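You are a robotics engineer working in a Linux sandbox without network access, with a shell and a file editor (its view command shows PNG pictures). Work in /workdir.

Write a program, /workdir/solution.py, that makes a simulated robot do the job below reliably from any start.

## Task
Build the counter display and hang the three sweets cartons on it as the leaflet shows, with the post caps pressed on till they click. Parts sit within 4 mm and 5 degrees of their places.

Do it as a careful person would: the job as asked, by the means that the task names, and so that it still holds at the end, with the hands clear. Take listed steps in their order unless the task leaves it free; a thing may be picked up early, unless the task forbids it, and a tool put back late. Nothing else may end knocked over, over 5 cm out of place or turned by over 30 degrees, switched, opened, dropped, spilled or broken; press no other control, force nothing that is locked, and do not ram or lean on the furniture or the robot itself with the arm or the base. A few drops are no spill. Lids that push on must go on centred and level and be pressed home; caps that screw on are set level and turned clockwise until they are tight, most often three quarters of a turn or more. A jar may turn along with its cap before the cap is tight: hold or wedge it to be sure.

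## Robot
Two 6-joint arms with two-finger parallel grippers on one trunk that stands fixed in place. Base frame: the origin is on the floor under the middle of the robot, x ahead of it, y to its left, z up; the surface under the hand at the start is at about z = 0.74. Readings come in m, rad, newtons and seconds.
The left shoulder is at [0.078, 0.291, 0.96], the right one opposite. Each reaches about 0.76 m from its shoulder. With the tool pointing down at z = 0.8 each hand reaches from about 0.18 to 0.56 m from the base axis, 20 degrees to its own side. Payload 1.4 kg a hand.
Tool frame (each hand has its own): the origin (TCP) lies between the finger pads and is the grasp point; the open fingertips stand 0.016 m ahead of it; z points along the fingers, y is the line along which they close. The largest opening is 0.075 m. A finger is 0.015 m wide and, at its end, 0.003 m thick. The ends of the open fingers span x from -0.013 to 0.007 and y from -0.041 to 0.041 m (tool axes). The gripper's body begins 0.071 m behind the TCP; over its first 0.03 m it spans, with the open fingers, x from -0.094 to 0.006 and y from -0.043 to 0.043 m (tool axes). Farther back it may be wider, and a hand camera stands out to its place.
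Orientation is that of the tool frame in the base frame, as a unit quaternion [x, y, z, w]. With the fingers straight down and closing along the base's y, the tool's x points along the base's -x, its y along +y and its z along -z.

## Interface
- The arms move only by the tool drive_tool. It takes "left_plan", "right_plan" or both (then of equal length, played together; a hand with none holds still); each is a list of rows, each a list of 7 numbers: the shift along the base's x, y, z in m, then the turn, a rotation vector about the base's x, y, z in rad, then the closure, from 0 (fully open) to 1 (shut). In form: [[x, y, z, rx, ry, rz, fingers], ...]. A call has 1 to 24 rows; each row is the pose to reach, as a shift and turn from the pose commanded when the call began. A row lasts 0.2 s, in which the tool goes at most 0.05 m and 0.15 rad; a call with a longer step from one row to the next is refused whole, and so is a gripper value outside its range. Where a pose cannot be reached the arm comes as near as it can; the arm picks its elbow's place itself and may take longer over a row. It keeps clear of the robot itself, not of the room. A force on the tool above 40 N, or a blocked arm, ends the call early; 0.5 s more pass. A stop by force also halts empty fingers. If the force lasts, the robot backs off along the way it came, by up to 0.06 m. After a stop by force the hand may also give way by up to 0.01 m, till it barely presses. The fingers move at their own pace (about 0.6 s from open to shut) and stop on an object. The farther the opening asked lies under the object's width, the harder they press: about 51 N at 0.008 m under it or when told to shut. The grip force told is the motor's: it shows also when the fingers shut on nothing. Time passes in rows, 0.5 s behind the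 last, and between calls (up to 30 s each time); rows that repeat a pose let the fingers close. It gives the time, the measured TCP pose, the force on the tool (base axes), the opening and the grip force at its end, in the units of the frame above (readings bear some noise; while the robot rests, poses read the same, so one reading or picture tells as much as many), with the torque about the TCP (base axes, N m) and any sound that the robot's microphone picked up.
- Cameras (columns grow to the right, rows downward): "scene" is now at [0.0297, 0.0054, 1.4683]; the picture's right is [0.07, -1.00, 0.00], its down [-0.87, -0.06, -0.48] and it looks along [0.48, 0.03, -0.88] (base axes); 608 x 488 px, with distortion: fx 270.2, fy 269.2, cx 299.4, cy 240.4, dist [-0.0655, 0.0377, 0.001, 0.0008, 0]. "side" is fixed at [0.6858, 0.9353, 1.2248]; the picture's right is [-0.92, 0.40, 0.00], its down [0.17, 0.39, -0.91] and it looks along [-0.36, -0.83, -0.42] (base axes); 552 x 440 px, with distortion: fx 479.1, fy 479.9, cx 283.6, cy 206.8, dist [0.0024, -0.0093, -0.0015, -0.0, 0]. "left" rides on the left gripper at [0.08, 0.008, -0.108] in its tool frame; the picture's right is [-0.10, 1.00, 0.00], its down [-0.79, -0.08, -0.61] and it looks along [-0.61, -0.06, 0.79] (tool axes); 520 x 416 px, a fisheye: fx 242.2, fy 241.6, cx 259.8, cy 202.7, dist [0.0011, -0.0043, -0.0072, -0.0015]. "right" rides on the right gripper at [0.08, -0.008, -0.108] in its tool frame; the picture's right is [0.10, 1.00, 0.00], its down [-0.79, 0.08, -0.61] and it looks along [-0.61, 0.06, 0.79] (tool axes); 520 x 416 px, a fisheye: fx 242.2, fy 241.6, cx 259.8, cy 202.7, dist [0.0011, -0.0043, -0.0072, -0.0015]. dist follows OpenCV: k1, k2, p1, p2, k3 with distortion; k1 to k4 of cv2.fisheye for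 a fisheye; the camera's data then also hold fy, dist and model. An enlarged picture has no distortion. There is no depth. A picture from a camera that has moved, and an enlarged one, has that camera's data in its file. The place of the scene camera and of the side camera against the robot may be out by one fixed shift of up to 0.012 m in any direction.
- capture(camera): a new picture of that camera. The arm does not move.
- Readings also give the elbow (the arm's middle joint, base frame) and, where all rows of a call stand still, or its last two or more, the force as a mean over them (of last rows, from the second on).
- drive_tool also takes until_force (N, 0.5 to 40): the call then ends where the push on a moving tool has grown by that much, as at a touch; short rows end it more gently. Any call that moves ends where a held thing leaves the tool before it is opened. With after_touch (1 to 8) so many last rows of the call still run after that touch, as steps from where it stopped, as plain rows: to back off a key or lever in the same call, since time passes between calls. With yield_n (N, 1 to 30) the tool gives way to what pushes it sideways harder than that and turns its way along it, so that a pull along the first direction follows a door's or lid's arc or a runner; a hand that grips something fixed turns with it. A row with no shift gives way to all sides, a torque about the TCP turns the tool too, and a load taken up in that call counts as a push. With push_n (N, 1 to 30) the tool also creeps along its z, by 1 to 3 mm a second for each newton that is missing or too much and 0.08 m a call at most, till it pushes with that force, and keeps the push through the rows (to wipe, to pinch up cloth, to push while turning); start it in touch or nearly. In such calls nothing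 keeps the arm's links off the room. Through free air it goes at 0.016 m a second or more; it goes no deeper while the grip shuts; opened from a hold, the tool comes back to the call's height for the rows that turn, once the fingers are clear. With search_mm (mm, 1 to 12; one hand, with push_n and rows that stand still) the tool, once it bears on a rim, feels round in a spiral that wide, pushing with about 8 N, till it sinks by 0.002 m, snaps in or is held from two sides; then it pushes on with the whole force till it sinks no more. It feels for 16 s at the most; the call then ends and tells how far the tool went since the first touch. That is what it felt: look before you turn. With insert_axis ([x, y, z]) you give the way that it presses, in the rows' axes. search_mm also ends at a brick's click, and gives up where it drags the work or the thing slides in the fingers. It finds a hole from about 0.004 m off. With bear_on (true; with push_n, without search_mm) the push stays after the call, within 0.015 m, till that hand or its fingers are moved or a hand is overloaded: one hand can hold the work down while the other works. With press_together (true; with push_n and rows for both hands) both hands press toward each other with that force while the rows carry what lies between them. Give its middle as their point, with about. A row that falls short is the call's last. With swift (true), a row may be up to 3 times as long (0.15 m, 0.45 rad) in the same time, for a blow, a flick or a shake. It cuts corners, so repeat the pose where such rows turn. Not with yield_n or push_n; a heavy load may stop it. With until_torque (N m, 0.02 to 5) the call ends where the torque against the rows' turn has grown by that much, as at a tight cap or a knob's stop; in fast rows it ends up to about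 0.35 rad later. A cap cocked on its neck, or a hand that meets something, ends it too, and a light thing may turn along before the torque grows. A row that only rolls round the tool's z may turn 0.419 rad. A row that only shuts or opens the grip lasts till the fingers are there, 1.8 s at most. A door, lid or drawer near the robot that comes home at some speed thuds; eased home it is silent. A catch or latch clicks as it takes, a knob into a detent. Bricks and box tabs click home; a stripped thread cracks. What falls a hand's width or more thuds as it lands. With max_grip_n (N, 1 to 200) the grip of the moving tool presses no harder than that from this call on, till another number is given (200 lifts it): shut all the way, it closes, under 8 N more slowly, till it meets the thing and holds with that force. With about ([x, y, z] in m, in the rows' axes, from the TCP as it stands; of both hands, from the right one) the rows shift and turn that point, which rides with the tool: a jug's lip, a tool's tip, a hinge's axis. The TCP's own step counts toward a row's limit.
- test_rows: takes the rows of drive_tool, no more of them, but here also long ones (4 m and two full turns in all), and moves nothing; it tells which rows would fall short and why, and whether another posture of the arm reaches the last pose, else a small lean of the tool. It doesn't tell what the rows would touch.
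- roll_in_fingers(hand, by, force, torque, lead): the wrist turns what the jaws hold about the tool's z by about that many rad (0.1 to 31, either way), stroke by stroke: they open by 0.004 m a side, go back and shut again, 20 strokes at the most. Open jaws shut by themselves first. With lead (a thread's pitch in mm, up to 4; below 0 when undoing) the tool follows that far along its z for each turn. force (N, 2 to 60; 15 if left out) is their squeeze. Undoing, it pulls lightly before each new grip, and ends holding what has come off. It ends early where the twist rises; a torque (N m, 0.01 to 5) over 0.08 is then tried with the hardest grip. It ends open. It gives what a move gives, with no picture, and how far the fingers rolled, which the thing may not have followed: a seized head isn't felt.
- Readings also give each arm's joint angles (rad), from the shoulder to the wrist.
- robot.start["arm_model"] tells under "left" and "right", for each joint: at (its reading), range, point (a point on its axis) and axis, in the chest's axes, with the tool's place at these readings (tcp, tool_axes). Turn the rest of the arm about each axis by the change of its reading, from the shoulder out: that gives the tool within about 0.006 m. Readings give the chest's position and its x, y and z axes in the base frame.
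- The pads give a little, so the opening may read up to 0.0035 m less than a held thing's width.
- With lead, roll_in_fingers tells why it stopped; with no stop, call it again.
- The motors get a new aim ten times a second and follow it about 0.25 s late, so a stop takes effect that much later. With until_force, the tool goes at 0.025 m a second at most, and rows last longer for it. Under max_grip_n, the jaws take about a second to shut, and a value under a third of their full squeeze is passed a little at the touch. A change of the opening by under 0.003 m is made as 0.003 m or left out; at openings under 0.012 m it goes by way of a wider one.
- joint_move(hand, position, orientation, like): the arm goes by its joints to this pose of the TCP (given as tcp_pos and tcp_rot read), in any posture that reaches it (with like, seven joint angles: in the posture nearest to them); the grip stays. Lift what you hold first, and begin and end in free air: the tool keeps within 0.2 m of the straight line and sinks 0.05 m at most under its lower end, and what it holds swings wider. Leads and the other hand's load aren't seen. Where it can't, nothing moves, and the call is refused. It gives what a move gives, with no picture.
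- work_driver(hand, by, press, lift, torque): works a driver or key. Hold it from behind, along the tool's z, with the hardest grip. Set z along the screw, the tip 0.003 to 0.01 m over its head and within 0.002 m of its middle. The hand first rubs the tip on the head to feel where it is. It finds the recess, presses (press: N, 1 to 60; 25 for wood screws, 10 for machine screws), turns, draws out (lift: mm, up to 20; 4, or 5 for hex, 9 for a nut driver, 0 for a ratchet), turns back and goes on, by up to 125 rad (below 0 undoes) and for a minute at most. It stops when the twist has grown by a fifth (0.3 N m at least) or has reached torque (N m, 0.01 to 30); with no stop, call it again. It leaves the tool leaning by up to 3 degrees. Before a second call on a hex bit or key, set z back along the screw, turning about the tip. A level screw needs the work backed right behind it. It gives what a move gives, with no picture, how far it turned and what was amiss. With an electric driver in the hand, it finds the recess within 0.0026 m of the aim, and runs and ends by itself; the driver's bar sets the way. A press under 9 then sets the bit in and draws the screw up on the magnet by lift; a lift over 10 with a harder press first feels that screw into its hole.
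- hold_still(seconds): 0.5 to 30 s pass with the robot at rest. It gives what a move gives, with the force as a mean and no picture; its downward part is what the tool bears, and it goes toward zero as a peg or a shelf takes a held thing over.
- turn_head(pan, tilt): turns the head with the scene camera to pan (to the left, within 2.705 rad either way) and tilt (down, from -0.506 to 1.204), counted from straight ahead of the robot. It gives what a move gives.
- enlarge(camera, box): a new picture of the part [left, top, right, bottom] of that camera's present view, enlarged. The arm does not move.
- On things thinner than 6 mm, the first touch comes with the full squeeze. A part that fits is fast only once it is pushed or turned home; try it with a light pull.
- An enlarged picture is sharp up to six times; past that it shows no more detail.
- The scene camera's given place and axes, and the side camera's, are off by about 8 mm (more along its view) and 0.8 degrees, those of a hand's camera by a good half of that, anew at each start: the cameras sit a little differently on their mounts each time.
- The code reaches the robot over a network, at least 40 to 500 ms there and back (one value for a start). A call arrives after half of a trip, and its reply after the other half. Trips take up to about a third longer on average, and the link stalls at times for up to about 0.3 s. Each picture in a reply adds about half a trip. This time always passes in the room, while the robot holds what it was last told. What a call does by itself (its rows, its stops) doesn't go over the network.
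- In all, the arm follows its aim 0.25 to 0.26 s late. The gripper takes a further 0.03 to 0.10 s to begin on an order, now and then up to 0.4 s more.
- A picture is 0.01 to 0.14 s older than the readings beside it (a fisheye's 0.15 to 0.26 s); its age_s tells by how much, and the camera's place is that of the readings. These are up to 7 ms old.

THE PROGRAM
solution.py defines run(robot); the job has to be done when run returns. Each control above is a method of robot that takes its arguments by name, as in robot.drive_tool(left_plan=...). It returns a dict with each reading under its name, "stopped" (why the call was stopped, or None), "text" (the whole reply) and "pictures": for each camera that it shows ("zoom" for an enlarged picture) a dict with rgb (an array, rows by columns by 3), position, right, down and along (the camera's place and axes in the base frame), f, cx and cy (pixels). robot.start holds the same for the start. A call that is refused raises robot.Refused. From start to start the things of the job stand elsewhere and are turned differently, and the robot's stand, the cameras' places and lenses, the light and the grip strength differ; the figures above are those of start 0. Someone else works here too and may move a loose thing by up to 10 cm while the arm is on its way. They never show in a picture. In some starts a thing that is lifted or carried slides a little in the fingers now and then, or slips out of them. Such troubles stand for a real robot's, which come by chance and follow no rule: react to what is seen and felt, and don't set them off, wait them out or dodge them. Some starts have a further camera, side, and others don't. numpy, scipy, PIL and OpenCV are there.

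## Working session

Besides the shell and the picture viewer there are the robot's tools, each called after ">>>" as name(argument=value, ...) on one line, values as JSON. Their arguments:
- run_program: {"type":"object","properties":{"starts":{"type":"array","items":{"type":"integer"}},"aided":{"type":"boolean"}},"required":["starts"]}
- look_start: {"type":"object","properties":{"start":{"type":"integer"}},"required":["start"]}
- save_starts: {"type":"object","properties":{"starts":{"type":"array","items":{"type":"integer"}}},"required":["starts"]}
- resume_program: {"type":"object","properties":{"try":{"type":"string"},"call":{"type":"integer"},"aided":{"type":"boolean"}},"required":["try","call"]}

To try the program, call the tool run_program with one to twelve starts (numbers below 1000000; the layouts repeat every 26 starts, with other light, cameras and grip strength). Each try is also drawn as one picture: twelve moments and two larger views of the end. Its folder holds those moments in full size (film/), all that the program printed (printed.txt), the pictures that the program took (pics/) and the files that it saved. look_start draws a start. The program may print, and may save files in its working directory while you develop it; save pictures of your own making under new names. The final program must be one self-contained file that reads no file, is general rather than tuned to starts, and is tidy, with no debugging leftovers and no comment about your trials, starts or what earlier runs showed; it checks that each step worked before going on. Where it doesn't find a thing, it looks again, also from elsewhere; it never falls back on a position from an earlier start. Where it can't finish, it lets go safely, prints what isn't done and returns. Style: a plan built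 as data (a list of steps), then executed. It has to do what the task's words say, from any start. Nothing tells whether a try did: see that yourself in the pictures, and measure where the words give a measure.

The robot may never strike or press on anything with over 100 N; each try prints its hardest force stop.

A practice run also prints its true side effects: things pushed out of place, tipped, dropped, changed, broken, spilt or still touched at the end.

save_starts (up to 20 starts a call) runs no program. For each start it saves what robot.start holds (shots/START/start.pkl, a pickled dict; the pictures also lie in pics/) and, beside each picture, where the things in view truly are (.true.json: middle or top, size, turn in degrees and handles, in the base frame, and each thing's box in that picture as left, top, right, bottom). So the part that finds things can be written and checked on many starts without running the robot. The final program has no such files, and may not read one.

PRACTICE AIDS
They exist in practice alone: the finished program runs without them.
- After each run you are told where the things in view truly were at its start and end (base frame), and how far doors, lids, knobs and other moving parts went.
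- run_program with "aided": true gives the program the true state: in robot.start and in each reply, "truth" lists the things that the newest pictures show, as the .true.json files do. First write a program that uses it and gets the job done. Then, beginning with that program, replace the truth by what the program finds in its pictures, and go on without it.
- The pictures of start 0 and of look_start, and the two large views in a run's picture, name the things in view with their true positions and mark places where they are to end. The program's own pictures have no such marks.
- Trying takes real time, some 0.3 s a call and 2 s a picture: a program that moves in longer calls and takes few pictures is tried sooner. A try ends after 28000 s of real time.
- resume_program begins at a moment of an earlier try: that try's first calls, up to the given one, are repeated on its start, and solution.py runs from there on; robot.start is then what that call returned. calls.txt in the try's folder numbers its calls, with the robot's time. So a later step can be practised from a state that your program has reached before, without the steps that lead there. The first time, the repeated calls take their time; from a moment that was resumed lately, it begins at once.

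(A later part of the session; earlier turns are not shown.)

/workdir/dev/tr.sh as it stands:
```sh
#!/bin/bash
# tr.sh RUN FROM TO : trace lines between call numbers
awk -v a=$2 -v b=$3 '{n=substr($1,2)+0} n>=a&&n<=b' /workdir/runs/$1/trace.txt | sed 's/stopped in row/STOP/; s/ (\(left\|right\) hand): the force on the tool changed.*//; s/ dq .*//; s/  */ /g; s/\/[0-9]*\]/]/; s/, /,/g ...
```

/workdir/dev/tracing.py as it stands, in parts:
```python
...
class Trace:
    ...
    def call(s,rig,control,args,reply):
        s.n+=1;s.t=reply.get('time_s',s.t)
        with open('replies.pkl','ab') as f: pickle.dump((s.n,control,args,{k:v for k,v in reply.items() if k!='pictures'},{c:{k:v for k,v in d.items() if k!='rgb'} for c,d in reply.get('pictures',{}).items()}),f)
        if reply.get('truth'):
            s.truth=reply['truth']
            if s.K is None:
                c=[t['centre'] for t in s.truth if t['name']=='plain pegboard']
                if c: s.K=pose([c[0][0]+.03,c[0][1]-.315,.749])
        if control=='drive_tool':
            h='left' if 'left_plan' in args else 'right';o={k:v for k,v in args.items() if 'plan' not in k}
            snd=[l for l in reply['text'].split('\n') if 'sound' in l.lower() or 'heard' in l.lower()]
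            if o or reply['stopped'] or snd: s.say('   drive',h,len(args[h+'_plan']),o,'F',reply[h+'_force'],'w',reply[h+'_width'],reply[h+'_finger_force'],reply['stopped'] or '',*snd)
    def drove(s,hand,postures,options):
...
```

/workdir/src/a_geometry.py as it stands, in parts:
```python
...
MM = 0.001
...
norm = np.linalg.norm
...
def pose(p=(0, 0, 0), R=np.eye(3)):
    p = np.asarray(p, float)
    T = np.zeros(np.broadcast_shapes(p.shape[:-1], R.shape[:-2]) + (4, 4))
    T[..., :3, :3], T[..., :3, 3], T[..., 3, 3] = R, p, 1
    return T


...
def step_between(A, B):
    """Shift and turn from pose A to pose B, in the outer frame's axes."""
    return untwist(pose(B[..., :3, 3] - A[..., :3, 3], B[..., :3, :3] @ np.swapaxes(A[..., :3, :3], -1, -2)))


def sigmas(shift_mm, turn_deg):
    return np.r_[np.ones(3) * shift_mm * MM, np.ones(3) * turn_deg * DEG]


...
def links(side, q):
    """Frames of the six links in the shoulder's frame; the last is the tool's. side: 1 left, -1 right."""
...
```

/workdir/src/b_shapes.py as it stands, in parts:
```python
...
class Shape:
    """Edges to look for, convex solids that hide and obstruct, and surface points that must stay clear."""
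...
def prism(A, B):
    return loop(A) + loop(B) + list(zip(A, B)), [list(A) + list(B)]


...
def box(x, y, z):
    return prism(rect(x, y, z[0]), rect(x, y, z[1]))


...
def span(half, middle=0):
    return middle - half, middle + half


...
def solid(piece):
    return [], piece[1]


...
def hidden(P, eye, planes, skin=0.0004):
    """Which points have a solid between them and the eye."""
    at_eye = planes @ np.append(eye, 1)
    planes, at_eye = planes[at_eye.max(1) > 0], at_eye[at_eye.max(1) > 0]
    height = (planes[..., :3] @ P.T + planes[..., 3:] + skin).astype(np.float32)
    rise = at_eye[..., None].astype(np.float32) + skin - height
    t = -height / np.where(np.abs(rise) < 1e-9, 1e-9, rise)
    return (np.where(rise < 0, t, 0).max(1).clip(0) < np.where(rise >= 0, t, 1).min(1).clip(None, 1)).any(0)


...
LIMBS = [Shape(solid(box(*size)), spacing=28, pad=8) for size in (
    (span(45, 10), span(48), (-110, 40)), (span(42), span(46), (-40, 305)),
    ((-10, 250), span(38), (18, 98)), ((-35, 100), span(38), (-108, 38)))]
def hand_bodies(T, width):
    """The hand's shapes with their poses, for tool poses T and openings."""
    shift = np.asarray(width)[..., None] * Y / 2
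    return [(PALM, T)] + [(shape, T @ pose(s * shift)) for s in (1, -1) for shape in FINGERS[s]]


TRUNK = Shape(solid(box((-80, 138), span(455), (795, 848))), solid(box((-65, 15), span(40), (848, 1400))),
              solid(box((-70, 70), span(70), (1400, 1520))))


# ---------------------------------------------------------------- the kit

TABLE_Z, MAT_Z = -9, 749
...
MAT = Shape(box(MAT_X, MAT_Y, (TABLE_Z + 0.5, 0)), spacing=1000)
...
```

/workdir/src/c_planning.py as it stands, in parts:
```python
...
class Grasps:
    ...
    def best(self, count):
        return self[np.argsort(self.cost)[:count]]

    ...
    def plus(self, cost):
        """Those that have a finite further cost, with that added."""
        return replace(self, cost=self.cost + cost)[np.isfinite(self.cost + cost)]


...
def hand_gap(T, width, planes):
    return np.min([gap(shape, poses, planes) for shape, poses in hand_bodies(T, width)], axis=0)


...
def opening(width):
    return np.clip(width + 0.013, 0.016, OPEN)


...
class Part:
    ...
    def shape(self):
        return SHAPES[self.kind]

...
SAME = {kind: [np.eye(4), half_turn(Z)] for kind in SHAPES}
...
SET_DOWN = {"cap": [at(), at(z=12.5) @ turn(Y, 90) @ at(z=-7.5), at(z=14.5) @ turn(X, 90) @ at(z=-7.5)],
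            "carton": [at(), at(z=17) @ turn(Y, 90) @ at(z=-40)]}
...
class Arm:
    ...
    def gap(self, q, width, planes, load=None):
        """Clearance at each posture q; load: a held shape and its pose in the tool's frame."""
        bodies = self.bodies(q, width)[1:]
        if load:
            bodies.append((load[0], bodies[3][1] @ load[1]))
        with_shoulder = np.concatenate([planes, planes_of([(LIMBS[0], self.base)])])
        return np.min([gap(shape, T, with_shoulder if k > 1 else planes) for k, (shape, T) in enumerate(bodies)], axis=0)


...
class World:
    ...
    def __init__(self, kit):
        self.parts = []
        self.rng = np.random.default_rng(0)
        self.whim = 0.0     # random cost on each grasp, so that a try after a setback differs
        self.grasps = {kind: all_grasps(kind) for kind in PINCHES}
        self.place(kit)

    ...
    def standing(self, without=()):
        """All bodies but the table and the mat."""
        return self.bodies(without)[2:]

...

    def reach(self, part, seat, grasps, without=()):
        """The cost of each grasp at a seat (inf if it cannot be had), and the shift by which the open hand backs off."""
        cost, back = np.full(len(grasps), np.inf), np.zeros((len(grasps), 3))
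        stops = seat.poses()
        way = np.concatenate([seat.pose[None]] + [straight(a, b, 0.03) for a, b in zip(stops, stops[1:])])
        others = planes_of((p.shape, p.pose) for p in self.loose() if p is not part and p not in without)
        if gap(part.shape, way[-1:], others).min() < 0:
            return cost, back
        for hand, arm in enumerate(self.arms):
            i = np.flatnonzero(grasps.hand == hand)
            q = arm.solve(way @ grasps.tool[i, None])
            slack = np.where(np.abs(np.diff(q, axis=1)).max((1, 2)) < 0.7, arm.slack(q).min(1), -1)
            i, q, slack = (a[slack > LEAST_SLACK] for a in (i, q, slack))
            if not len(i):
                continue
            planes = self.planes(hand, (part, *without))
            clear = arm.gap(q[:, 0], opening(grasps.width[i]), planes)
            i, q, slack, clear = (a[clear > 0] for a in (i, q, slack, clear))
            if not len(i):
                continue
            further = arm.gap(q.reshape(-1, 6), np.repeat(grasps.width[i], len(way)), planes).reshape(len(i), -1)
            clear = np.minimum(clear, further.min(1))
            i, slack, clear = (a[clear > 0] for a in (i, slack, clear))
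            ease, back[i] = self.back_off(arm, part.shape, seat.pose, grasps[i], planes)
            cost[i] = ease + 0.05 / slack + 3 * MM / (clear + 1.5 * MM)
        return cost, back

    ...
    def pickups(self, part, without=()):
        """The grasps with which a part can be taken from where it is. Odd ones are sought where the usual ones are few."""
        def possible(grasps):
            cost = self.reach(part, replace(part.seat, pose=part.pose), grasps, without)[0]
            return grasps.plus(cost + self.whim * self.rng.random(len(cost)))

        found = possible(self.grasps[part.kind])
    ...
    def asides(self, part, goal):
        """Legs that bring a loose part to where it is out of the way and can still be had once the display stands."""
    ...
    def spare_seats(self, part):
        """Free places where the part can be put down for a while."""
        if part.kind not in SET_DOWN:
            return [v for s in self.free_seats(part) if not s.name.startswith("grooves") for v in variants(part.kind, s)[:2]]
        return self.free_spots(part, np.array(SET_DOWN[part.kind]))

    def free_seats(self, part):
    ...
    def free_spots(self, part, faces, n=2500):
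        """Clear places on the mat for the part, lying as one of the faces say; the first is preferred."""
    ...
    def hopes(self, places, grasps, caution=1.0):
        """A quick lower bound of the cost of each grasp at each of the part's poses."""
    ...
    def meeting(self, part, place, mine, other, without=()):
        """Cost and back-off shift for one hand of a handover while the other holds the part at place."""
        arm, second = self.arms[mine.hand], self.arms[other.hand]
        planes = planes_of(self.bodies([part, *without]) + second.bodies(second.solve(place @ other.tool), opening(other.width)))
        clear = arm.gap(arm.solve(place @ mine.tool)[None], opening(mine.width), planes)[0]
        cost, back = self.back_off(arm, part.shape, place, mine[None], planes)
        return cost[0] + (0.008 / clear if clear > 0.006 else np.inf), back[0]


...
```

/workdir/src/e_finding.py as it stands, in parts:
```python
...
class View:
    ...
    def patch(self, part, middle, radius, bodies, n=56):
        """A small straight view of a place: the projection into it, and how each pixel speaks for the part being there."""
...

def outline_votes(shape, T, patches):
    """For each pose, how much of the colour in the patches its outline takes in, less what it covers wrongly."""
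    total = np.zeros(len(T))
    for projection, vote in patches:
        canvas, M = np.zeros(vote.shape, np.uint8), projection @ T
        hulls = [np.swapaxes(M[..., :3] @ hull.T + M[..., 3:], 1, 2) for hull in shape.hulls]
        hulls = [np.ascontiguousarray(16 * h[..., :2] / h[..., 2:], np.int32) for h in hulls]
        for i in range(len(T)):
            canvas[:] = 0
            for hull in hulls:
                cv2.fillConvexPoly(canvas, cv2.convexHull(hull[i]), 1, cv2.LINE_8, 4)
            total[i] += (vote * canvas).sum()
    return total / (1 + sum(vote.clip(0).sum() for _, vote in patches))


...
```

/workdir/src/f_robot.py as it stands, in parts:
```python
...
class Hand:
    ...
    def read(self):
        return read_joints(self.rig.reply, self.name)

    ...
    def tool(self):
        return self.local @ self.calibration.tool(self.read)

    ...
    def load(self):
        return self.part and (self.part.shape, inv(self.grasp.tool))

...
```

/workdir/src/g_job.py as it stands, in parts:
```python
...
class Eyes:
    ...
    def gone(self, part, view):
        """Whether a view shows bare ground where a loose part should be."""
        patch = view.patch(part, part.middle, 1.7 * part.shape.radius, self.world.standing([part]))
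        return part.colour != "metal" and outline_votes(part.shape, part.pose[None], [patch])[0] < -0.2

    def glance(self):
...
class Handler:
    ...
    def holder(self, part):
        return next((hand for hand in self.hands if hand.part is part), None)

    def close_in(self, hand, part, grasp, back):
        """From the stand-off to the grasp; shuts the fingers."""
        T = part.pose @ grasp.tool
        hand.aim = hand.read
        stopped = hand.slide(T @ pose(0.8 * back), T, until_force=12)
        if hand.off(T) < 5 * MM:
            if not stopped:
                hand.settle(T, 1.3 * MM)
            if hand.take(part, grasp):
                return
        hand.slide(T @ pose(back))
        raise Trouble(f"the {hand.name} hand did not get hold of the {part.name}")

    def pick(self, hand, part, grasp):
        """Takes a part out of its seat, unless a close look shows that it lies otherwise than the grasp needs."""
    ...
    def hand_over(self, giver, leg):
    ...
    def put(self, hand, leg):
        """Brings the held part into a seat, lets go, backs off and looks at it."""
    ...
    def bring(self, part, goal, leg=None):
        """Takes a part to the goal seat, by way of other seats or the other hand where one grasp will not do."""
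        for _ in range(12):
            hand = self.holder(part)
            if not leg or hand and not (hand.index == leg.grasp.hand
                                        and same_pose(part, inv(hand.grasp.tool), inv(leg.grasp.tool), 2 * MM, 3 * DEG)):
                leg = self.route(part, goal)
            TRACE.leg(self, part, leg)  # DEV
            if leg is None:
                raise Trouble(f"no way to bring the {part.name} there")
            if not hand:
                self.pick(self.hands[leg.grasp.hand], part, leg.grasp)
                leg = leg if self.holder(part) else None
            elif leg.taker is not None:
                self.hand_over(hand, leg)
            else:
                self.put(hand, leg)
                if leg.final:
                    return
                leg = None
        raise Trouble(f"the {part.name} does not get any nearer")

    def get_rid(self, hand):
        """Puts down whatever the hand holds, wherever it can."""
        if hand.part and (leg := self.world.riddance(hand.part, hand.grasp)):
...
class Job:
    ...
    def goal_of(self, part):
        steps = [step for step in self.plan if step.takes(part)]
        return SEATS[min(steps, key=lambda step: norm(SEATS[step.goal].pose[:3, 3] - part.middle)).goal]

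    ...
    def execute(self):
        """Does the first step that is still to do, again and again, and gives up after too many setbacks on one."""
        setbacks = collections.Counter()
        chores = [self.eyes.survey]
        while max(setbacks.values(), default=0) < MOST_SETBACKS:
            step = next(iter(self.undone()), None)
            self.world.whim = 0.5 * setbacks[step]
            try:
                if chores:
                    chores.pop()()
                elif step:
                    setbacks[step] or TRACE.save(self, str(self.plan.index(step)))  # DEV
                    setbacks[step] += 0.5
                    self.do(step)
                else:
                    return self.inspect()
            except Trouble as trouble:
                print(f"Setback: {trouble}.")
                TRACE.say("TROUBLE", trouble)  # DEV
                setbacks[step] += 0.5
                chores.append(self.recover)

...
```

```bash
cd /workdir && python3 - <<'E'
import re
def sub(path,old,new,count=1):
    s=open(path).read();assert s.count(old)>=1,(path,old);open(path,'w').write(s.replace(old,new,count))
sub('src/b_shapes.py','''    planes, at_eye = planes[at_eye.max(1) > 0], at_eye[at_eye.max(1) > 0]
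''','''    outside = at_eye.max(1) + min(skin, 0) > 0
    planes, at_eye = planes[outside], at_eye[outside]
''')
sub('src/b_shapes.py','''              solid(box((-70, 70), span(70), (1400, 1520))))
''','''              solid(box((-70, 70), span(70), (1400, 1520))))
# The arms refuse to come nearer to the trunk than this, going by their own readings.
GUARD = Shape(solid(prism(*[[(x, y, z) for x, z in ((-100, 775), (148, 775), (160, 787), (160, 858), (148, 870), (-100, 870))]
                            for y in span(478)])), solid(box((-65, 40), span(65), (848, 1400))), spacing=2000)
''')
sub('src/c_planning.py','''        return np.min([gap(shape, T, with_shoulder if k > 1 else planes) for k, (shape, T) in enumerate(bodies)], axis=0)
''','''        told = self.shoulder @ np.array(links(self.side, q - self.offset))
        return np.min([gap(shape, T, with_shoulder if k > 1 else planes) for k, (shape, T) in enumerate(bodies)]
                      + [gap(shape, T, GUARD.planes) for shape, T in [(LIMBS[3], told[3]), *hand_bodies(told[-1], width)]], axis=0)
''')
sub('src/c_planning.py','''        self.whim = 0.0     # random cost on each grasp, so that a try after a setback differs
''','''        self.failures = []      # hands and tool poses with which something went wrong
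''')
sub('src/c_planning.py','''    def reach(self, part, seat, grasps, without=()):''','''    def misgiving(self, place, grasps):
        """A cost for each grasp that would bring a hand to about where it has failed before."""
        cost = np.zeros(len(grasps))
        for hand, T in self.failures if len(grasps) else ():
            cost += 1.2 * (grasps.hand == hand) * np.exp(-norm(step_between(T, place @ grasps.tool) / sigmas(30, 20), axis=1) ** 2)
        return cost

    def reach(self, part, seat, grasps, without=()):''')
sub('src/c_planning.py','''            cost[i] = ease + 0.05 / slack + 3 * MM / (clear + 1.5 * MM)
        return cost, back''','''            cost[i] = ease + 0.05 / slack + 3 * MM / (clear + 1.5 * MM)
        return cost + self.misgiving(seat.pose, grasps), back''')
sub('src/c_planning.py','''            cost = self.reach(part, replace(part.seat, pose=part.pose), grasps, without)[0]
            return grasps.plus(cost + self.whim * self.rng.random(len(cost)))
''','''            return grasps.plus(self.reach(part, replace(part.seat, pose=part.pose), grasps, without)[0])
''')
sub('src/c_planning.py','''        return cost[0] + (0.008 / clear if clear > 0.006 else np.inf), back[0]''','''        return (cost + self.misgiving(place, mine[None]))[0] + (0.008 / clear if clear > 0.006 else np.inf), back[0]''')
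sub('src/g_job.py','''            if not hand:
                self.pick(self.hands[leg.grasp.hand], part, leg.grasp)
                leg = leg if self.holder(part) else None
            elif leg.taker is not None:
                self.hand_over(hand, leg)
            else:
                self.put(hand, leg)
                if leg.final:
                    return
                leg = None
''','''            if not hand:
                with self.trying(part.pose, leg.grasp):
                    self.pick(self.hands[leg.grasp.hand], part, leg.grasp)
                leg = leg if self.holder(part) else None
            elif leg.taker is not None:
                with self.trying(leg.seat.pose, leg.taker):
                    self.hand_over(hand, leg)
            else:
                with self.trying(leg.seat.pose, leg.grasp):
                    self.put(hand, leg)
                if leg.final:
                    return
                leg = None
''')
sub('src/g_job.py','''    def close_in(self, hand, part, grasp, back):''','''    @contextlib.contextmanager
    def trying(self, place, grasp):
        """Notes a grasp at a place if it ends in trouble, so that the next try differs."""
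        try:
            yield
        except Trouble:
            self.world.failures.append((grasp.hand, place @ grasp.tool))
            raise

    def close_in(self, hand, part, grasp, back):''')
sub('src/g_job.py','''            self.world.whim = 0.5 * setbacks[step]
''','')
sub('dev/tracing.py','''            if o or reply['stopped'] or snd:''','''            snd+=[l[:150] for l in reply['text'].split('\\n') if 'out of reach' in l]
            if o or reply['stopped'] or snd:''')
E
grep -n "gone\|behind\|found" runs/015_start66/trace.txt | cut -c1-170 | head -60
```

```text
1:[11 6/11] found red carton [130.0, -150.0, 48.0] ERR[0.2, -0.1, -0.0] yaw0 tilt 0/0 0.82*0.60(t0) 0.74*0.60(t0) 0.71*0.15(t90)
2:[11 6/13] found yellow carton [81.0, -378.0, 48.0] ERR[0.2, -0.2, -0.1] yaw0 tilt 0/0 0.72*0.57(t0) 0.65*0.56(t0) 0.54*0.39(t88)
3:[11 6/14] found pink carton [-130.0, -304.0, 48.0] ERR[-0.0, -0.1, 0.1] yaw0 tilt 0/0 0.85*0.54(t0) 0.76*0.54(t0) 0.72*0.27(t90)
4:[11 6/17] found cap [155.0, 18.0, 7.0] ERR[-1.9, -0.3, 2.4] yaw-0 tilt 21/23 0.76*0.60(t21) 0.81*0.49(t28) 0.73*0.30(t0)
5:[11 6/20] found cap [-122.0, 71.0, 8.0] ERR[0.2, 0.1, -0.4] yaw-0 tilt 0/0 0.89*0.71(t0) 0.82*0.71(t1) 0.89*0.53(t180)
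24:[29 47/45] found red carton [130.0, -150.0, 48.0] ERR[0.1, -0.1, 0.2] yaw0 tilt 0/0 0.72*0.55(t0) 0.72*0.55(t0) 0.64*0.56(t0)
25:[29 47/48] found yellow carton [81.0, -378.0, 48.0] ERR[0.4, -0.3, 0.1] yaw-0 tilt 0/0 0.74*0.48(t0) 0.74*0.48(t0) 0.67*0.48(t0)
26:[29 47/50] found pink carton [-130.0, -304.0, 48.0] ERR[0.1, -0.2, -0.1] yaw0 tilt 0/0 0.83*0.50(t0) 0.81*0.50(t0) 0.74*0.49(t0)
27:[29 47/52] found cap [156.0, 18.0, 6.0] ERR[-1.3, -0.2, 1.4] yaw-0 tilt 23/23 0.64*0.55(t23) 0.67*0.41(t161) 0.60*0.38(t23)
28:[29 47/53] found cap [-122.0, 71.0, 8.0] ERR[0.2, 0.1, -0.3] yaw-0 tilt 0/0 0.89*0.67(t0) 0.89*0.67(t0) 0.80*0.66(t0)
30:[30 47/58] behind cap 4.4 7.6 9.0
53:[50 80/86] behind cap 4.1 6.4 9.0
80:[76 112/115] gone pink carton
82:[85 118/124] found pink carton [-130.0, -304.0, 48.0] ERR[0.0, -0.2, 0.1] yaw0 tilt 0/0 0.84*0.55(t0) 0.76*0.55(t0) 0.74*0.28(t90)
83:[85 118/126] behind cap 6.5 6.4 9.0
97:[104 142/149] found plain pegboard [-32.0, 318.0, 38.0] ERR[-1.2, -1.0, 2.8] yaw-0 tilt 0/0 0.79*0.46(t0) 0.72*0.45(t2) 0.70*0.40(t179)
98:[105 142/151] gone red carton
99:[113 142/156] found red carton None  
102:[115 153/159] found red carton [130.0, -150.0, 48.0] ERR[0.1, -0.1, 0.3] yaw-0 tilt 0/0 0.74*0.56(t0) 0.63*0.37(t3)
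104:[116 156/162] behind cap 6.7 8.3 9.0
108:[120 162/167] found plain pegboard [-31.0, 319.0, 35.0] ERR[-0.0, 0.1, 0.2] yaw-0 tilt 180/0 0.43*0.60(t180) 0.46*0.49(t178) 0.39*0.54(t0)
112:[124 165/172] found plain pegboard [-29.0, 325.0, 36.0] ERR[2.4, 5.9, 0.5] yaw-0 tilt 176/0 0.54*0.46(t176) 0.37*0.64(t180) 0.26*0.43(t179)
145:[162 222/229] gone red carton
147:[172 233/239] found red carton None  
150:[174 239/242] found red carton [135.0, -156.0, 48.0] ERR[5.4, -5.8, -0.1] yaw-20 tilt 0/0 0.62*0.30(t0) 0.49*0.29(t11) 0.41*0.31(t90)
188:[219 293/301] gone red carton
190:[228 300/310] found red carton None  
193:[230 306/313] found red carton None  
196:[232 308/315] found red carton None  
199:[234 311/319] found red carton None  
202:[236 316/321] found red carton None  
206:[239 324/326] found red carton None  
209:[241 327/330] found red carton [131.0, -150.0, 47.0] ERR[1.3, -0.3, -0.8] yaw-0 tilt 1/0 0.74*0.43(t1) 0.70*0.41(t0) 0.70*0.27(t87)
235:[265 362/360] gone red carton
237:[274 367/369] found red carton None  -199.00*0.34(t1)
240:[276 374/372] found red carton None  -559.00*0.20(t1)
243:[278 376/375] found red carton None  -763.00*0.15(t1)
246:[280 380/378] found red carton None  -763.00*0.15(t1)
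249:[282 384/381] found red carton None  -763.00*0.15(t1)
253:[285 393/386] found red carton None  -763.00*0.15(t1)
256:[287 396/389] found red carton [131.0, -150.0, 48.0] ERR[0.6, -0.3, -0.2] yaw-1 tilt 0/0 0.77*0.44(t0) 0.64*0.44(t2) 0.64*0.29(t89)
422:[453 645/632] found cap [-122.0, 71.0, 7.0] ERR[0.1, -0.0, -0.5] yaw-0 tilt 0/0 0.89*0.73(t0) 0.89*0.73(t0) 0.80*0.75(t3)
439:[469 666/651] found cap [-150.0, 45.0, 7.0] ERR[0.2, -0.3, -0.7] yaw0 tilt 0/0 0.90*0.68(t0) 0.90*0.68(t0) 0.82*0.70(t3)
444:[475 684/661] found cap [-150.0, 45.0, 7.0] ERR[-0.1, 0.1, -0.5] yaw0 tilt 0/0 0.92*0.80(t0) 0.92*0.80(t0) 0.83*0.79(t1)
453:[484 704/675] found cap [-150.0, 45.0, 7.0] ERR[-0.1, 0.1, -0.7] yaw0 tilt 0/0 0.81*0.82(t0) 0.81*0.82(t0) 0.73*0.80(t1)
462:[493 722/687] found cap [-150.0, 45.0, 7.0] ERR[0.0, -0.2, -0.6] yaw0 tilt 0/0 0.89*0.82(t0) 0.80*0.79(t1) 0.88*0.55(t180)
471:[502 741/700] found cap [-150.0, 44.0, 7.0] ERR[0.2, -0.7, -0.6] yaw0 tilt 0/0 0.87*0.81(t0) 0.87*0.81(t0) 0.79*0.81(t2)
480:[511 760/712] found cap [-150.0, 45.0, 7.0] ERR[-0.1, 0.0, -0.6] yaw0 tilt 0/0 0.84*0.82(t0) 0.84*0.82(t0) 0.76*0.82(t2)
489:[520 779/724] found cap [-150.0, 45.0, 7.0] ERR[-0.0, 0.1, -0.5] yaw0 tilt 0/0 0.93*0.80(t0) 0.93*0.79(t0) 0.83*0.81(t3)
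498:[529 797/735] found cap [-150.0, 45.0, 7.0] ERR[-0.1, 0.3, -0.5] yaw0 tilt 0/0 0.90*0.80(t0) 0.90*0.80(t0) 0.82*0.79(t2)
507:[538 815/747] found cap [-150.0, 45.0, 7.0] ERR[-0.0, 0.1, -0.6] yaw0 tilt 0/0 0.91*0.81(t0) 0.91*0.81(t0) 0.82*0.80(t2)
```

```bash
cd /workdir && ls runs/015_start66/pics | head -150 | tr '\n' ' ' | cut -c1-1500; dev/tr.sh 015_start66 100 116 150 | head -30
```

```text
000_left.json 000_left.png 000_right.json 000_right.png 000_scene.json 000_scene.png 000_side.json 000_side.png 004_scene.json 004_scene.png 005_zoom.json 005_zoom.png 006_zoom.json 006_zoom.png 007_zoom.json 007_zoom.png 008_zoom.json 008_zoom.png 009_zoom.json 009_zoom.png 010_zoom.json 010_zoom.png 011_zoom.json 011_zoom.png 012_zoom.json 012_zoom.png 015_left.json 015_left.png 017_left.json 017_left.png 019_left.json 019_left.png 022_left.json 022_left.png 026_right.json 026_right.png 029_right.json 029_right.png 031_right.json 031_right.png 034_right.json 034_right.png 037_scene.json 037_scene.png 040_right.json 040_right.png 041_zoom.json 041_zoom.png 046_right.json 046_right.png 047_zoom.json 047_zoom.png 048_zoom.json 048_zoom.png 050_right.json 050_right.png 059_right.json 059_right.png 060_zoom.json 060_zoom.png 061_scene.json 061_scene.png 064_right.json 064_right.png 065_zoom.json 065_zoom.png 066_zoom.json 066_zoom.png 073_right.json 073_right.png 074_zoom.json 074_zoom.png 075_zoom.json 075_zoom.png 078_right.json 078_right.png 079_zoom.json 079_zoom.png 090_right.json 090_right.png 091_zoom.json 091_zoom.png 092_scene.json 092_scene.png 094_zoom.json 094_zoom.png 095_zoom.json 095_zoom.png 096_zoom.json 096_zoom.png 097_zoom.json 097_zoom.png 098_zoom.json 098_zoom.png 100_zoom.json 100_zoom.png 101_zoom.json 101_zoom.png 102_zoom.json 102_zoom.png 105_left.json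 105_left.png 106_zoom.json 106_zoom.png 107_zoom.json 107_zoom.png 116_zoom.json 116_zoom.png 117_zo
[104 142] found plain pegboard [-32.0,318.0,38.0] ERR[-1.2,-1.0,2.8] yaw-0 tilt 0/0 0.79*0.46(t0) 0.72*0.45(t2) 0.70*0.40(t179)
[105 142] gone red carton
[113 142] found red carton None 
[114 153] miss l 11 [1.0,2.7,1.9] [-0.1,-0.1,-0.3]
[115 153] look030 l m0.49/300 cam[0.1 -0.4 -0.3 -0.1 -0.1 0.0]
[115 153] found red carton [130.0,-150.0,48.0] ERR[0.1,-0.1,0.3] yaw-0 tilt 0/0 0.74*0.56(t0) 0.63*0.37(t3)
[116 156] miss l 11 [-4.8,-2.9,1.2] [-0.1,0.3,0.2]
[116 156] behind cap 6.7 8.3 9.0
[116 156] leg plain pegboard 6.8 left at [0.0,31.0,64.0] z [0.0,-0.0,-1.0] w6 -> air [-120.0,-136.0,339.0]
```

```bash
cd /workdir && python3 - <<'E'
import cv2
a=cv2.imread('runs/015_start66/pics/092_scene.png');b=cv2.imread('runs/015_start66/pics/061_scene.png')
import numpy as np
c=np.hstack([cv2.resize(x[100:330,200:520],None,fx=2.4,fy=2.4,interpolation=cv2.INTER_CUBIC) for x in (b,a)])
cv2.imwrite('/tmp/a.png',c)
E
```

```text
(no output)
```

View /tmp/a.png

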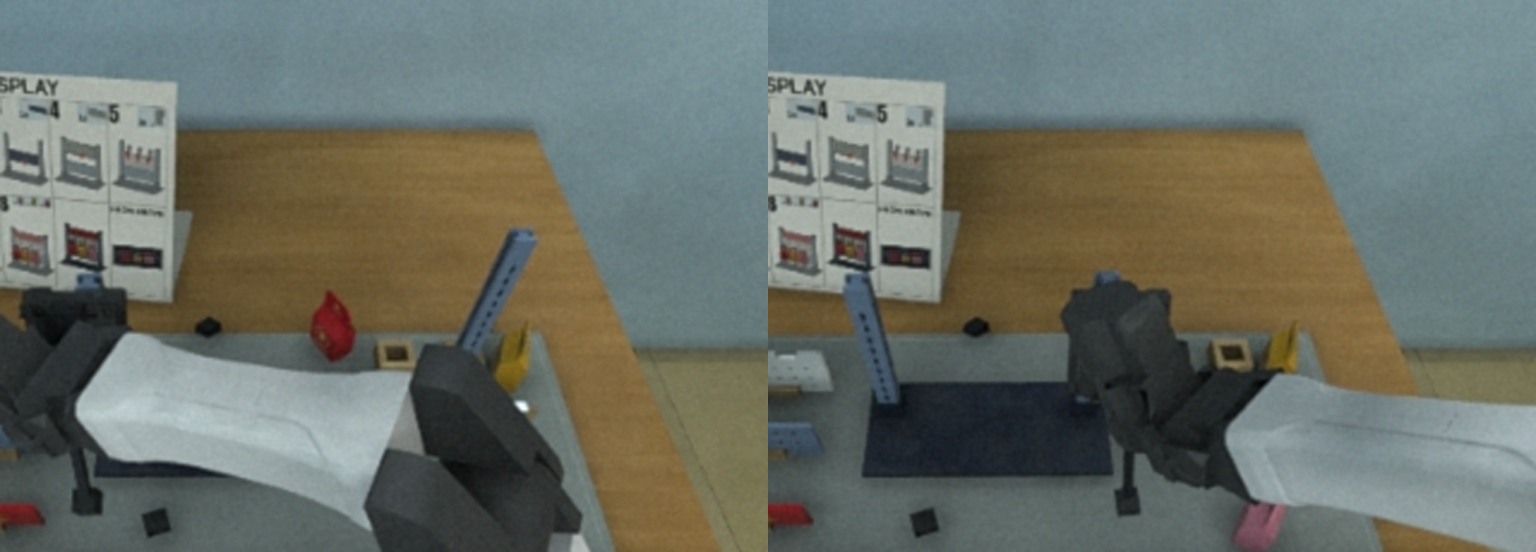

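```bash
cd /workdir && cat > dev/ed.py <<'E'
def sub(path,old,new,count=1):
    path='/workdir/src/'+path if '/' not in path else path
    s=open(path).read();assert s.count(old)>=1,(path,old);open(path,'w').write(s.replace(old,new,count))
E
cat > dev/st.py <<'E'
import sys,pickle,time;sys.path[:0]=['/workdir/src','/workdir/dev']
from g_job import *
np.set_printoptions(precision=3,suppress=True,linewidth=160)
def state(run,k):
    job=pickle.load(open('/workdir/runs/%s/state_%s.pkl'%(run,k),'rb'))[0]
    if not hasattr(job.world,'failures'): job.world.failures=[]
    return job
E
PYTHONPATH=dev python3 - <<'E'
from ed import sub
sub('e_finding.py','''def outline_votes(shape, T, patches):
    """For each pose, how much of the colour in the patches its outline takes in, less what it covers wrongly."""
    total = np.zeros(len(T))
    for projection, vote in patches:
        canvas, M = np.zeros(vote.shape, np.uint8), projection @ T
        hulls = [np.swapaxes(M[..., :3] @ hull.T + M[..., 3:], 1, 2) for hull in shape.hulls]
        hulls = [np.ascontiguousarray(16 * h[..., :2] / h[..., 2:], np.int32) for h in hulls]
        for i in range(len(T)):
            canvas[:] = 0
            for hull in hulls:
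                cv2.fillConvexPoly(canvas, cv2.convexHull(hull[i]), 1, cv2.LINE_8, 4)
            total[i] += (vote * canvas).sum()
    return total / (1 + sum(vote.clip(0).sum() for _, vote in patches))
''','''def outlines(shape, M, size):
    """Masks of the shape as each of the projections M draws it."""
    masks = np.zeros((len(M), *size), np.uint8)
    for hull in shape.hulls:
        corners = np.swapaxes(M[..., :3] @ hull.T + M[..., 3:], 1, 2)
        for mask, uv in zip(masks, np.ascontiguousarray(16 * corners[..., :2] / corners[..., 2:], np.int32)):
            cv2.fillConvexPoly(mask, cv2.convexHull(uv), 1, cv2.LINE_8, 4)
    return masks


def outline_votes(shape, T, patches):
    """For each pose, how much of the colour in the patches its outline takes in, less what it covers wrongly."""
    total = sum((outlines(shape, projection @ T, vote.shape) * vote).sum((1, 2)) for projection, vote in patches)
    return total / (1 + sum(vote.clip(0).sum() for _, vote in patches))
''')
sub('g_job.py','''        patch = view.patch(part, part.middle, 1.7 * part.shape.radius, self.world.standing([part]))
        return part.colour != "metal" and outline_votes(part.shape, part.pose[None], [patch])[0] < -0.2
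''','''        projection, vote = view.patch(part, part.middle, 1.7 * part.shape.radius, self.world.standing([part]))
        inside = outlines(part.shape, projection @ part.pose[None], vote.shape)[0] > 0
        return part.colour != "metal" and vote[inside].mean() < -0.4
''')
E
cat > dev/b10.py <<'E'
from st import *
job=state('015_start66',0);w=job.world
part=[p for p in w.parts if p.kind=='cap'][0];print(part.middle,w.kit[:3,3])
t=time.time();pk=w.pickups(part);print(len(pk),np.sort(pk.cost)[:10],time.time()-t)
for g in [pk[i] for i in np.argsort(pk.cost)[:8]]: print(g.hand,g.tool[:3,3]*1000,g.tool[:3,2],g.tool[:3,1],g.width,g.skew/DEG)
legs=w.asides(part,job.goal_of(part));print([(round(l.cost,1),l.seat.pose[:3,3]) for l in legs],time.time()-t)
E
cd dev && OMP_NUM_THREADS=1 python3 b10.py
```

```text
[0.156 0.018 0.006] [0.411 0.022 0.749]
52 [3.911 4.093 4.453 4.501 4.513 4.536 4.584 4.782 4.791 4.843] 0.3996138572692871
1 [11.447 -0.3   16.44 ] [-0.811  0.041 -0.583] [-0.075 -0.997  0.033] 0.03032765078015378 4.688801618586568
1 [12.396 -1.707 15.368] [-0.781  0.146 -0.607] [-0.162 -0.986 -0.028] 0.03190829403670823 9.485650774576532
1 [13.978  0.568 19.088] [-0.835 -0.049 -0.549] [ 0.028 -0.999  0.046] 0.029851097698493017 3.086991183320765
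1 [ 3.664 -1.282 17.821] [-0.845  0.121 -0.52 ] [-0.093 -0.992 -0.079] 0.03107133979619329 7.035874694653314
1 [ 7.078 -1.084 14.509] [-0.797  0.114 -0.593] [-0.051 -0.991 -0.122] 0.03126051746095272 7.606225313457428
1 [ 5.501 -0.593 16.963] [-0.816  0.066 -0.574] [-0.121 -0.991  0.058] 0.031296122373924005 7.712440515838388
1 [ 1.603 -1.608 17.047] [-0.826  0.142 -0.546] [-0.161 -0.987 -0.013] 0.03185102588742168 9.323857746155634
1 [14.884 -1.79  17.528] [-0.754  0.176 -0.633] [-0.241 -0.97   0.017] 0.03362486729775726 13.993021146928593
[] 1.2517106533050537
```

```bash
cd /workdir && PYTHONPATH=dev python3 - <<'E'
from ed import sub
sub('c_planning.py','''        return self.free_spots(part, np.array(SET_DOWN[part.kind]))
''','''        first, *others = SET_DOWN[part.kind]
        return self.free_spots(part, np.array([first] + [face @ same for face in others for same in SAME[part.kind]]))
''')
E
cat >> dev/b10.py <<'E'
pk=pk.best(60)
for name,face in enumerate([SET_DOWN['cap'][0]]+[f@s for f in SET_DOWN['cap'][1:] for s in SAME['cap']]):
    print(name,(hand_gap(face@pk.tool,opening(pk.width),MAT.planes)>0).sum(),end=' ')
    seats=w.free_spots(part,face[None]);pl=np.array([s.pose for s in seats]);h=w.hopes(pl,pk);print(np.isfinite(h).any(1).sum(),len(seats))
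E
cd dev && OMP_NUM_THREADS=1 python3 b10.py | tail -6
```

```text
[(np.float64(12.6), array([-0.103, -0.407,  0.013])), (np.float64(12.6), array([-0.139, -0.413,  0.013])), (np.float64(12.7), array([-0.125, -0.004,  0.013])), (np.float64(13.4), array([-0.128, -0.188,  0.013])), (np.float64(13.4), array([-0.175, -0.108,  0.013])), (np.float64(13.5), array([-0.171,  0.045,  0.013])), (np.float64(13.7), array([-0.163,  0.188,  0.013])), (np.float64(13.9), array([-0.155, -0.075,  0.013]))] 1.1304125785827637
0 0 158 402
1 0 0 509
2 15 377 481
3 0 0 552
4 3 188 541
```

```bash
cd /workdir && for r in 39 47 54 66; do echo == $r; grep -h "probe\|leg \|entered\|sits" runs/015_start$r/trace.txt | sed 's/^\[\([0-9]*\) [^]]*\] /\1 /' | awk '$2=="leg"{printf "\n%s %s>%s:",$1,$3,$(NF-4) $(NF-3); next} $2=="probe"{printf " %s",$3; next} $2=="entered"{printf " E%s",$3; next} {$1="";printf " %s",$0}' | grep -v ':$' | cut -c1-200; done
```

```text
== 39

42 post>socket0: 11.5 E1.3  sits post [ 0.2 -0.2 0.1 0. 0.1 -1.1]
65 post>socket1: 10.4 E0.6  sits post [-0.3 0. 0.6 0. -0.1 -0.9]
107 plain>groovesplain: 1.5 1.7 2.5 3.6 2.8 4.3 3.9 3.8 4.9 3.3 11.7 E2.1  sits plain pegboard [ 0.3 0. -1.7 -0.2 0.4 0.1]
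169 notched>groovesnotched: 1.4 1.6 1.8 12.7 E1.3  sits notched pegboard [ 0.1 1.1 -1.3 -0. -0.4 -0. ]
212 hook>notch0: 10.7 E2.4  sits hook [-0.2 -0.7 0.2 -0.4 0. 1. ]
232 hook>notch1: 4.6 3.9 3.6 12.5 E-0.1  sits hook [-0.1 -0.2 -0.6 -0.8 -0.9 0.3]
263 hook>rail0: 10.2 E1.6
284 hook>notch2: 10.8 E1.3  sits hook [-0.5 -0.2 0.1 -0.3 0.3 0. ]
325 sign>groovessign: 10.1 E1.0  sits sign [-0.2 -0.2 -0.7 0.1 -1.1 -0. ]
354 cap>top0: 7.2  sits cap [ 0.2 0. -0.5 -0.7 -0.3 0.2]
403 cap>->table: E1.6
419 cap>top1: 6.3  sits cap [-0.3 0. 0.1 0. 0.4 -0.3]
454 red>peg0: E0.2  sits red carton [-0.2 1.4 -1.9 0.5 -0.7 0.3]
== 47

43 post>socket0: 7.3 E2.3  sits post [ 0.1 0.1 0.1 0. 0. -0.4]
68 post>socket1: 9.8 E2.5  sits post [-0.2 0.1 0.8 0. 0. -0.7]
112 plain>groovesplain: 10.1 E-0.7  sits plain pegboard [ 0.8 0. -0. -0. -0.3 0.2]
140 notched>groovesnotched: 12.8 E1.4  sits notched pegboard [ 0.3 0.9 -0.3 0.1 -0.1 0.3]
167 hook>notch0: 9.1 E1.0  sits hook [ 0.4 0.1 -0.3 -0.3 -0.6 -0.1]
202 hook>rail0: 9.7 E1.4
225 hook>notch1: 10.7 E1.6  sits hook [-0.5 0.7 0.4 -0.2 0.5 -0.3]
249 hook>notch2: 9.9 E0.1  sits hook [-0. 0.1 -0.2 -0.2 -0.4 -0.2]
292 sign>groovessign: 13.1 E0.6  sits sign [-0.2 -0.5 -0.5 0.2 -0.8 0.3]
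323 cap>->table: E2.1
358 cap>top0: 6.7  sits cap [ 0.3 -0.1 -0.5 -0.5 -0.5 -0.1]
389 cap>->table: E1.9
436 cap>top1: 6.8  sits cap [ 0.2 0.1 -0.3 0.3 0.4 -0.1]
== 54

42 post>socket0: 8.0 E0.9  sits post [ 0.3 0.3 -0.4 -0.1 0.2 -0. ]
69 post>socket1: 3.0 6.1 E3.6  sits post [-0.1 0.1 0.4 0.1 -0.1 0.7]
124 plain>groovesplain: 10.6 E-1.9  sits plain pegboard [-0.1 -0. -0.1 0. -0.5 0.1]
155 notched>groovesnotched: 10.9 E-0.9  sits notched pegboard [ 0.1 0.8 -0.3 -0.2 0.2 -0.1]
201 hook>notch0: 10.7 E-1.2  sits hook [-2.1 0.7 -1. 0.2 0.8 -0.3]
227 hook>notch1: 2.7 11.5 E0.9  sits hook [ 1.2 -0. -1.6 -0.3 -1.4 1.3]
251 hook>notch2: 9.8 E2.1  sits hook [-0.5 0. -0.7 -0.5 -1.2 0. ]
293 sign>groovessign: 10.2 E-0.8  sits sign [-0.2 -0.1 0.1 0.2 -1.5 0. ]
322 cap>top0: 6.7  sits cap [-0.3 -0.1 -0.1 0.3 0.1 -0.4]
350 pink>->table: E2.5
== 66

39 post>socket0: 10.9 E2.4  sits post [-0.1 0.1 0.2 -0.1 -0.1 -0.8]
62 post>socket1: 8.9 E1.0  sits post [-0.6 -0.5 0.7 0. -0.1 -2.1]
148 plain>groovesplain: 11.5 E1.5  sits plain pegboard [-0.4 -0. -0.3 0. -0.2 0.2]
185 notched>groovesnotched: 0.4 -0.7 1.2 10.6 E0.5  sits notched pegboard [-0.7 0.8 0.2 0. -0.1 0. ]
254 hook>notch0: 12.3 E1.4  sits hook [-0.9 0.9 0.3 0.1 -0.3 -0. ]
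297 hook>notch1: 6.6 E5.1 1.4 2.6 4.0 1.6 3.2 4.1 2.1 3.2 3.4 2.8 2.8 4.3 4.0 4.0 3.4 4.3 6.8 E-1.3  sits hook [ 0.2 0.4 0.2 0.1 0.6 -1.4]
373 hook>rail0: 10.8 E0.1
396 hook>notch2: 12.3 E0.2  sits hook [-0.3 0.3 0. 0. -0.1 -0. ]
421 sign>groovessign: 12.3 E0.8  sits sign [-0.3 -0.6 -0.4 0. -0.5 0.1]
461 cap>->table: E1.6
```

```bash
cd /workdir && dev/tr.sh 015_start39 107 150 260 | grep -v "^\[[0-9 ]*\] drive" | head -60
```

```text
[107 162] look031 r m0.61/509 cam[-0.2 0.5 0.2 0.0 0.1 -0.2] | plain q0.59 d[-0.1 0.3 -1.1 -0.4 0.1 0.3] ERR[0.7,-0.4,-0.7] yaw-0 tilt 47/47
[107 162] leg plain pegboard 1.3 right at [2.0,-31.0,36.0] z [-0.97,0.01,-0.24] w69 -> grooves plain [25.0,0.0,59.0]
[108 166] miss r 11 [0.5,-0.6,-0.9] [-0.2,0.5,0.2]
[111 166] look032 r m0.56/252 cam[-0.4 1.1 0.0 -0.2 -0.0 0.1] | plain q0.71 d[-0.4 -0.0 -0.1 -0.1 -0.0 0.3] ERR[0.2,0.2,-0.7] yaw0 tilt 1/1 | post q0.40 d[0.1 0.0 0.1 -0.0 0.1 0.3] ERR[0.3,-0.1,0.2] yaw-1 tilt 0/0 | post q0.40 d[-0.8 0.5 -0.0 -0.2 -0.3 0.4] ER
[112 168] miss r 2 [0.5,0.8,0.1] [0.4,-0.2,-0.1]
[113 169] miss r 2 [0.2,0.3,-1.5] [-0.2,-0.2,0.0]
[114 170] miss r 2 [0.2,0.5,0.9] [-0.2,0.2,-0.1]
[115 172] miss r 4 [0.4,-2.8,5.7] [-1.9,-0.2,-0.3]
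[115 172] probe 1.5
[116 176] miss r 20 [-0.2,-2.0,5.4] [-1.9,-0.4,-0.1]
[116 176] probe 1.7
[117 181] miss r 20 [0.0,-1.7,5.9] [-1.4,-0.6,-0.2]
[117 181] probe 2.5
[118 182] miss r 4 [-0.1,-0.4,1.0] [-0.3,-0.2,-0.2]
[121 182] look033 r m0.55/243 cam[0.2 -0.5 0.3 0.2 0.0 0.1] | plain q0.70 d[0.7 0.1 0.3 0.4 0.4 -1.0] ERR[0.8,0.2,-0.3] yaw0 tilt 1/1 | post q0.36 d[-0.2 -0.3 0.3 0.1 -0.2 0.1] ERR[0.1,-0.4,0.5] yaw-1 tilt 0/0 | post q0.41 d[-0.2 0.0 0.0 -0.0 -0.1 0.2] ERR[-1.
[122 185] miss r 2 [-0.0,-0.3,-0.9] [0.0,0.1,-0.2]
[123 186] miss r 4 [-0.7,-1.1,5.2] [-1.3,-0.4,-0.1]
[123 186] probe 3.6
[124 191] miss r 20 [-0.7,-1.2,5.0] [-1.6,-0.4,-0.0]
[124 191] probe 2.8
[125 196] miss r 20 [0.2,-1.3,4.6] [-1.2,-0.5,-0.0]
[125 196] probe 4.3
[126 197] miss r 4 [-0.1,-0.5,-0.0] [0.0,-0.0,-0.2]
[129 197] look034 r m0.54/246 cam[0.5 -0.6 0.8 0.0 -0.0 0.1] | plain q0.69 d[1.5 0.3 0.6 0.7 0.7 -1.9] ERR[1.1,0.0,-1.3] yaw1 tilt 1/1 | post q0.35 d[1.1 1.5 1.2 -0.4 0.7 -0.2] ERR[1.2,1.1,1.8] yaw-1 tilt 1/0 | post q0.41 d[0.1 -0.2 0.1 0.1 0.0 0.2] ERR[-1.0,0
[130 199] miss r 2 [-0.5,1.0,0.2] [0.3,0.3,0.3]
[131 200] miss r 2 [-0.2,0.5,0.8] [0.2,0.2,-0.1]
[132 201] miss r 2 [0.4,-0.5,0.2] [-0.1,0.1,-0.1]
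[133 203] miss r 4 [0.4,-2.5,4.2] [-1.5,-0.4,-0.2]
[133 203] probe 3.9
[134 208] miss r 20 [1.4,-2.7,3.7] [-1.8,-0.9,0.1]
[134 208] probe 3.8
[135 212] miss r 20 [1.0,-1.7,3.2] [-1.5,-0.8,0.1]
[135 212] probe 4.9
[136 214] miss r 4 [0.3,-0.8,-1.4] [-0.5,-0.2,0.1]
[139 214] look035 r m0.52/254 cam[-0.2 -0.1 0.0 0.1 -0.0 0.1] | plain q0.67 d[0.8 -0.7 0.4 0.7 1.1 -0.9] ERR[0.9,0.4,-0.8] yaw1 tilt 2/2 | post q0.33 d[-1.5 -1.2 0.2 0.4 -0.9 0.4] ERR[-0.3,-0.1,2.0] yaw-0 tilt 0/0 | post q0.33 d[0.2 0.1 0.1 -0.0 0.1 0.1] ERR[-
[140 216] miss r 2 [-0.1,1.3,0.4] [0.2,-0.1,-0.0]
[141 217] miss r 2 [0.4,-0.3,-0.3] [0.1,-0.1,-0.1]
[142 218] miss r 4 [0.3,-1.7,5.7] [-1.2,-0.5,0.1]
[142 218] probe 3.3
[143 223] miss r 20 [0.5,-1.1,0.1] [-0.1,0.2,0.2]
[143 223] probe 11.7
[144 232] miss r 17 [0.3,-0.1,1.8] [0.2,-0.1,0.3]
[144 232] entered 2.1
[146 235] miss r 7 [0.3,-0.7,2.1] [-0.2,-0.3,-0.3]
[149 235] look036 r m0.63/204 cam[-0.3 -1.0 -0.2 0.1 0.1 -0.1] | plain q0.52 d[0.3 0.0 -1.7 -0.2 0.4 0.1] ERR[1.1,-0.7,-0.4] yaw-0 tilt 0/0
[149 235] sits plain pegboard [ 0.3 0. -1.7 -0.2 0.4 0.1]
[149 235] STATE 3 call 149
[150 235] gone red carton
```

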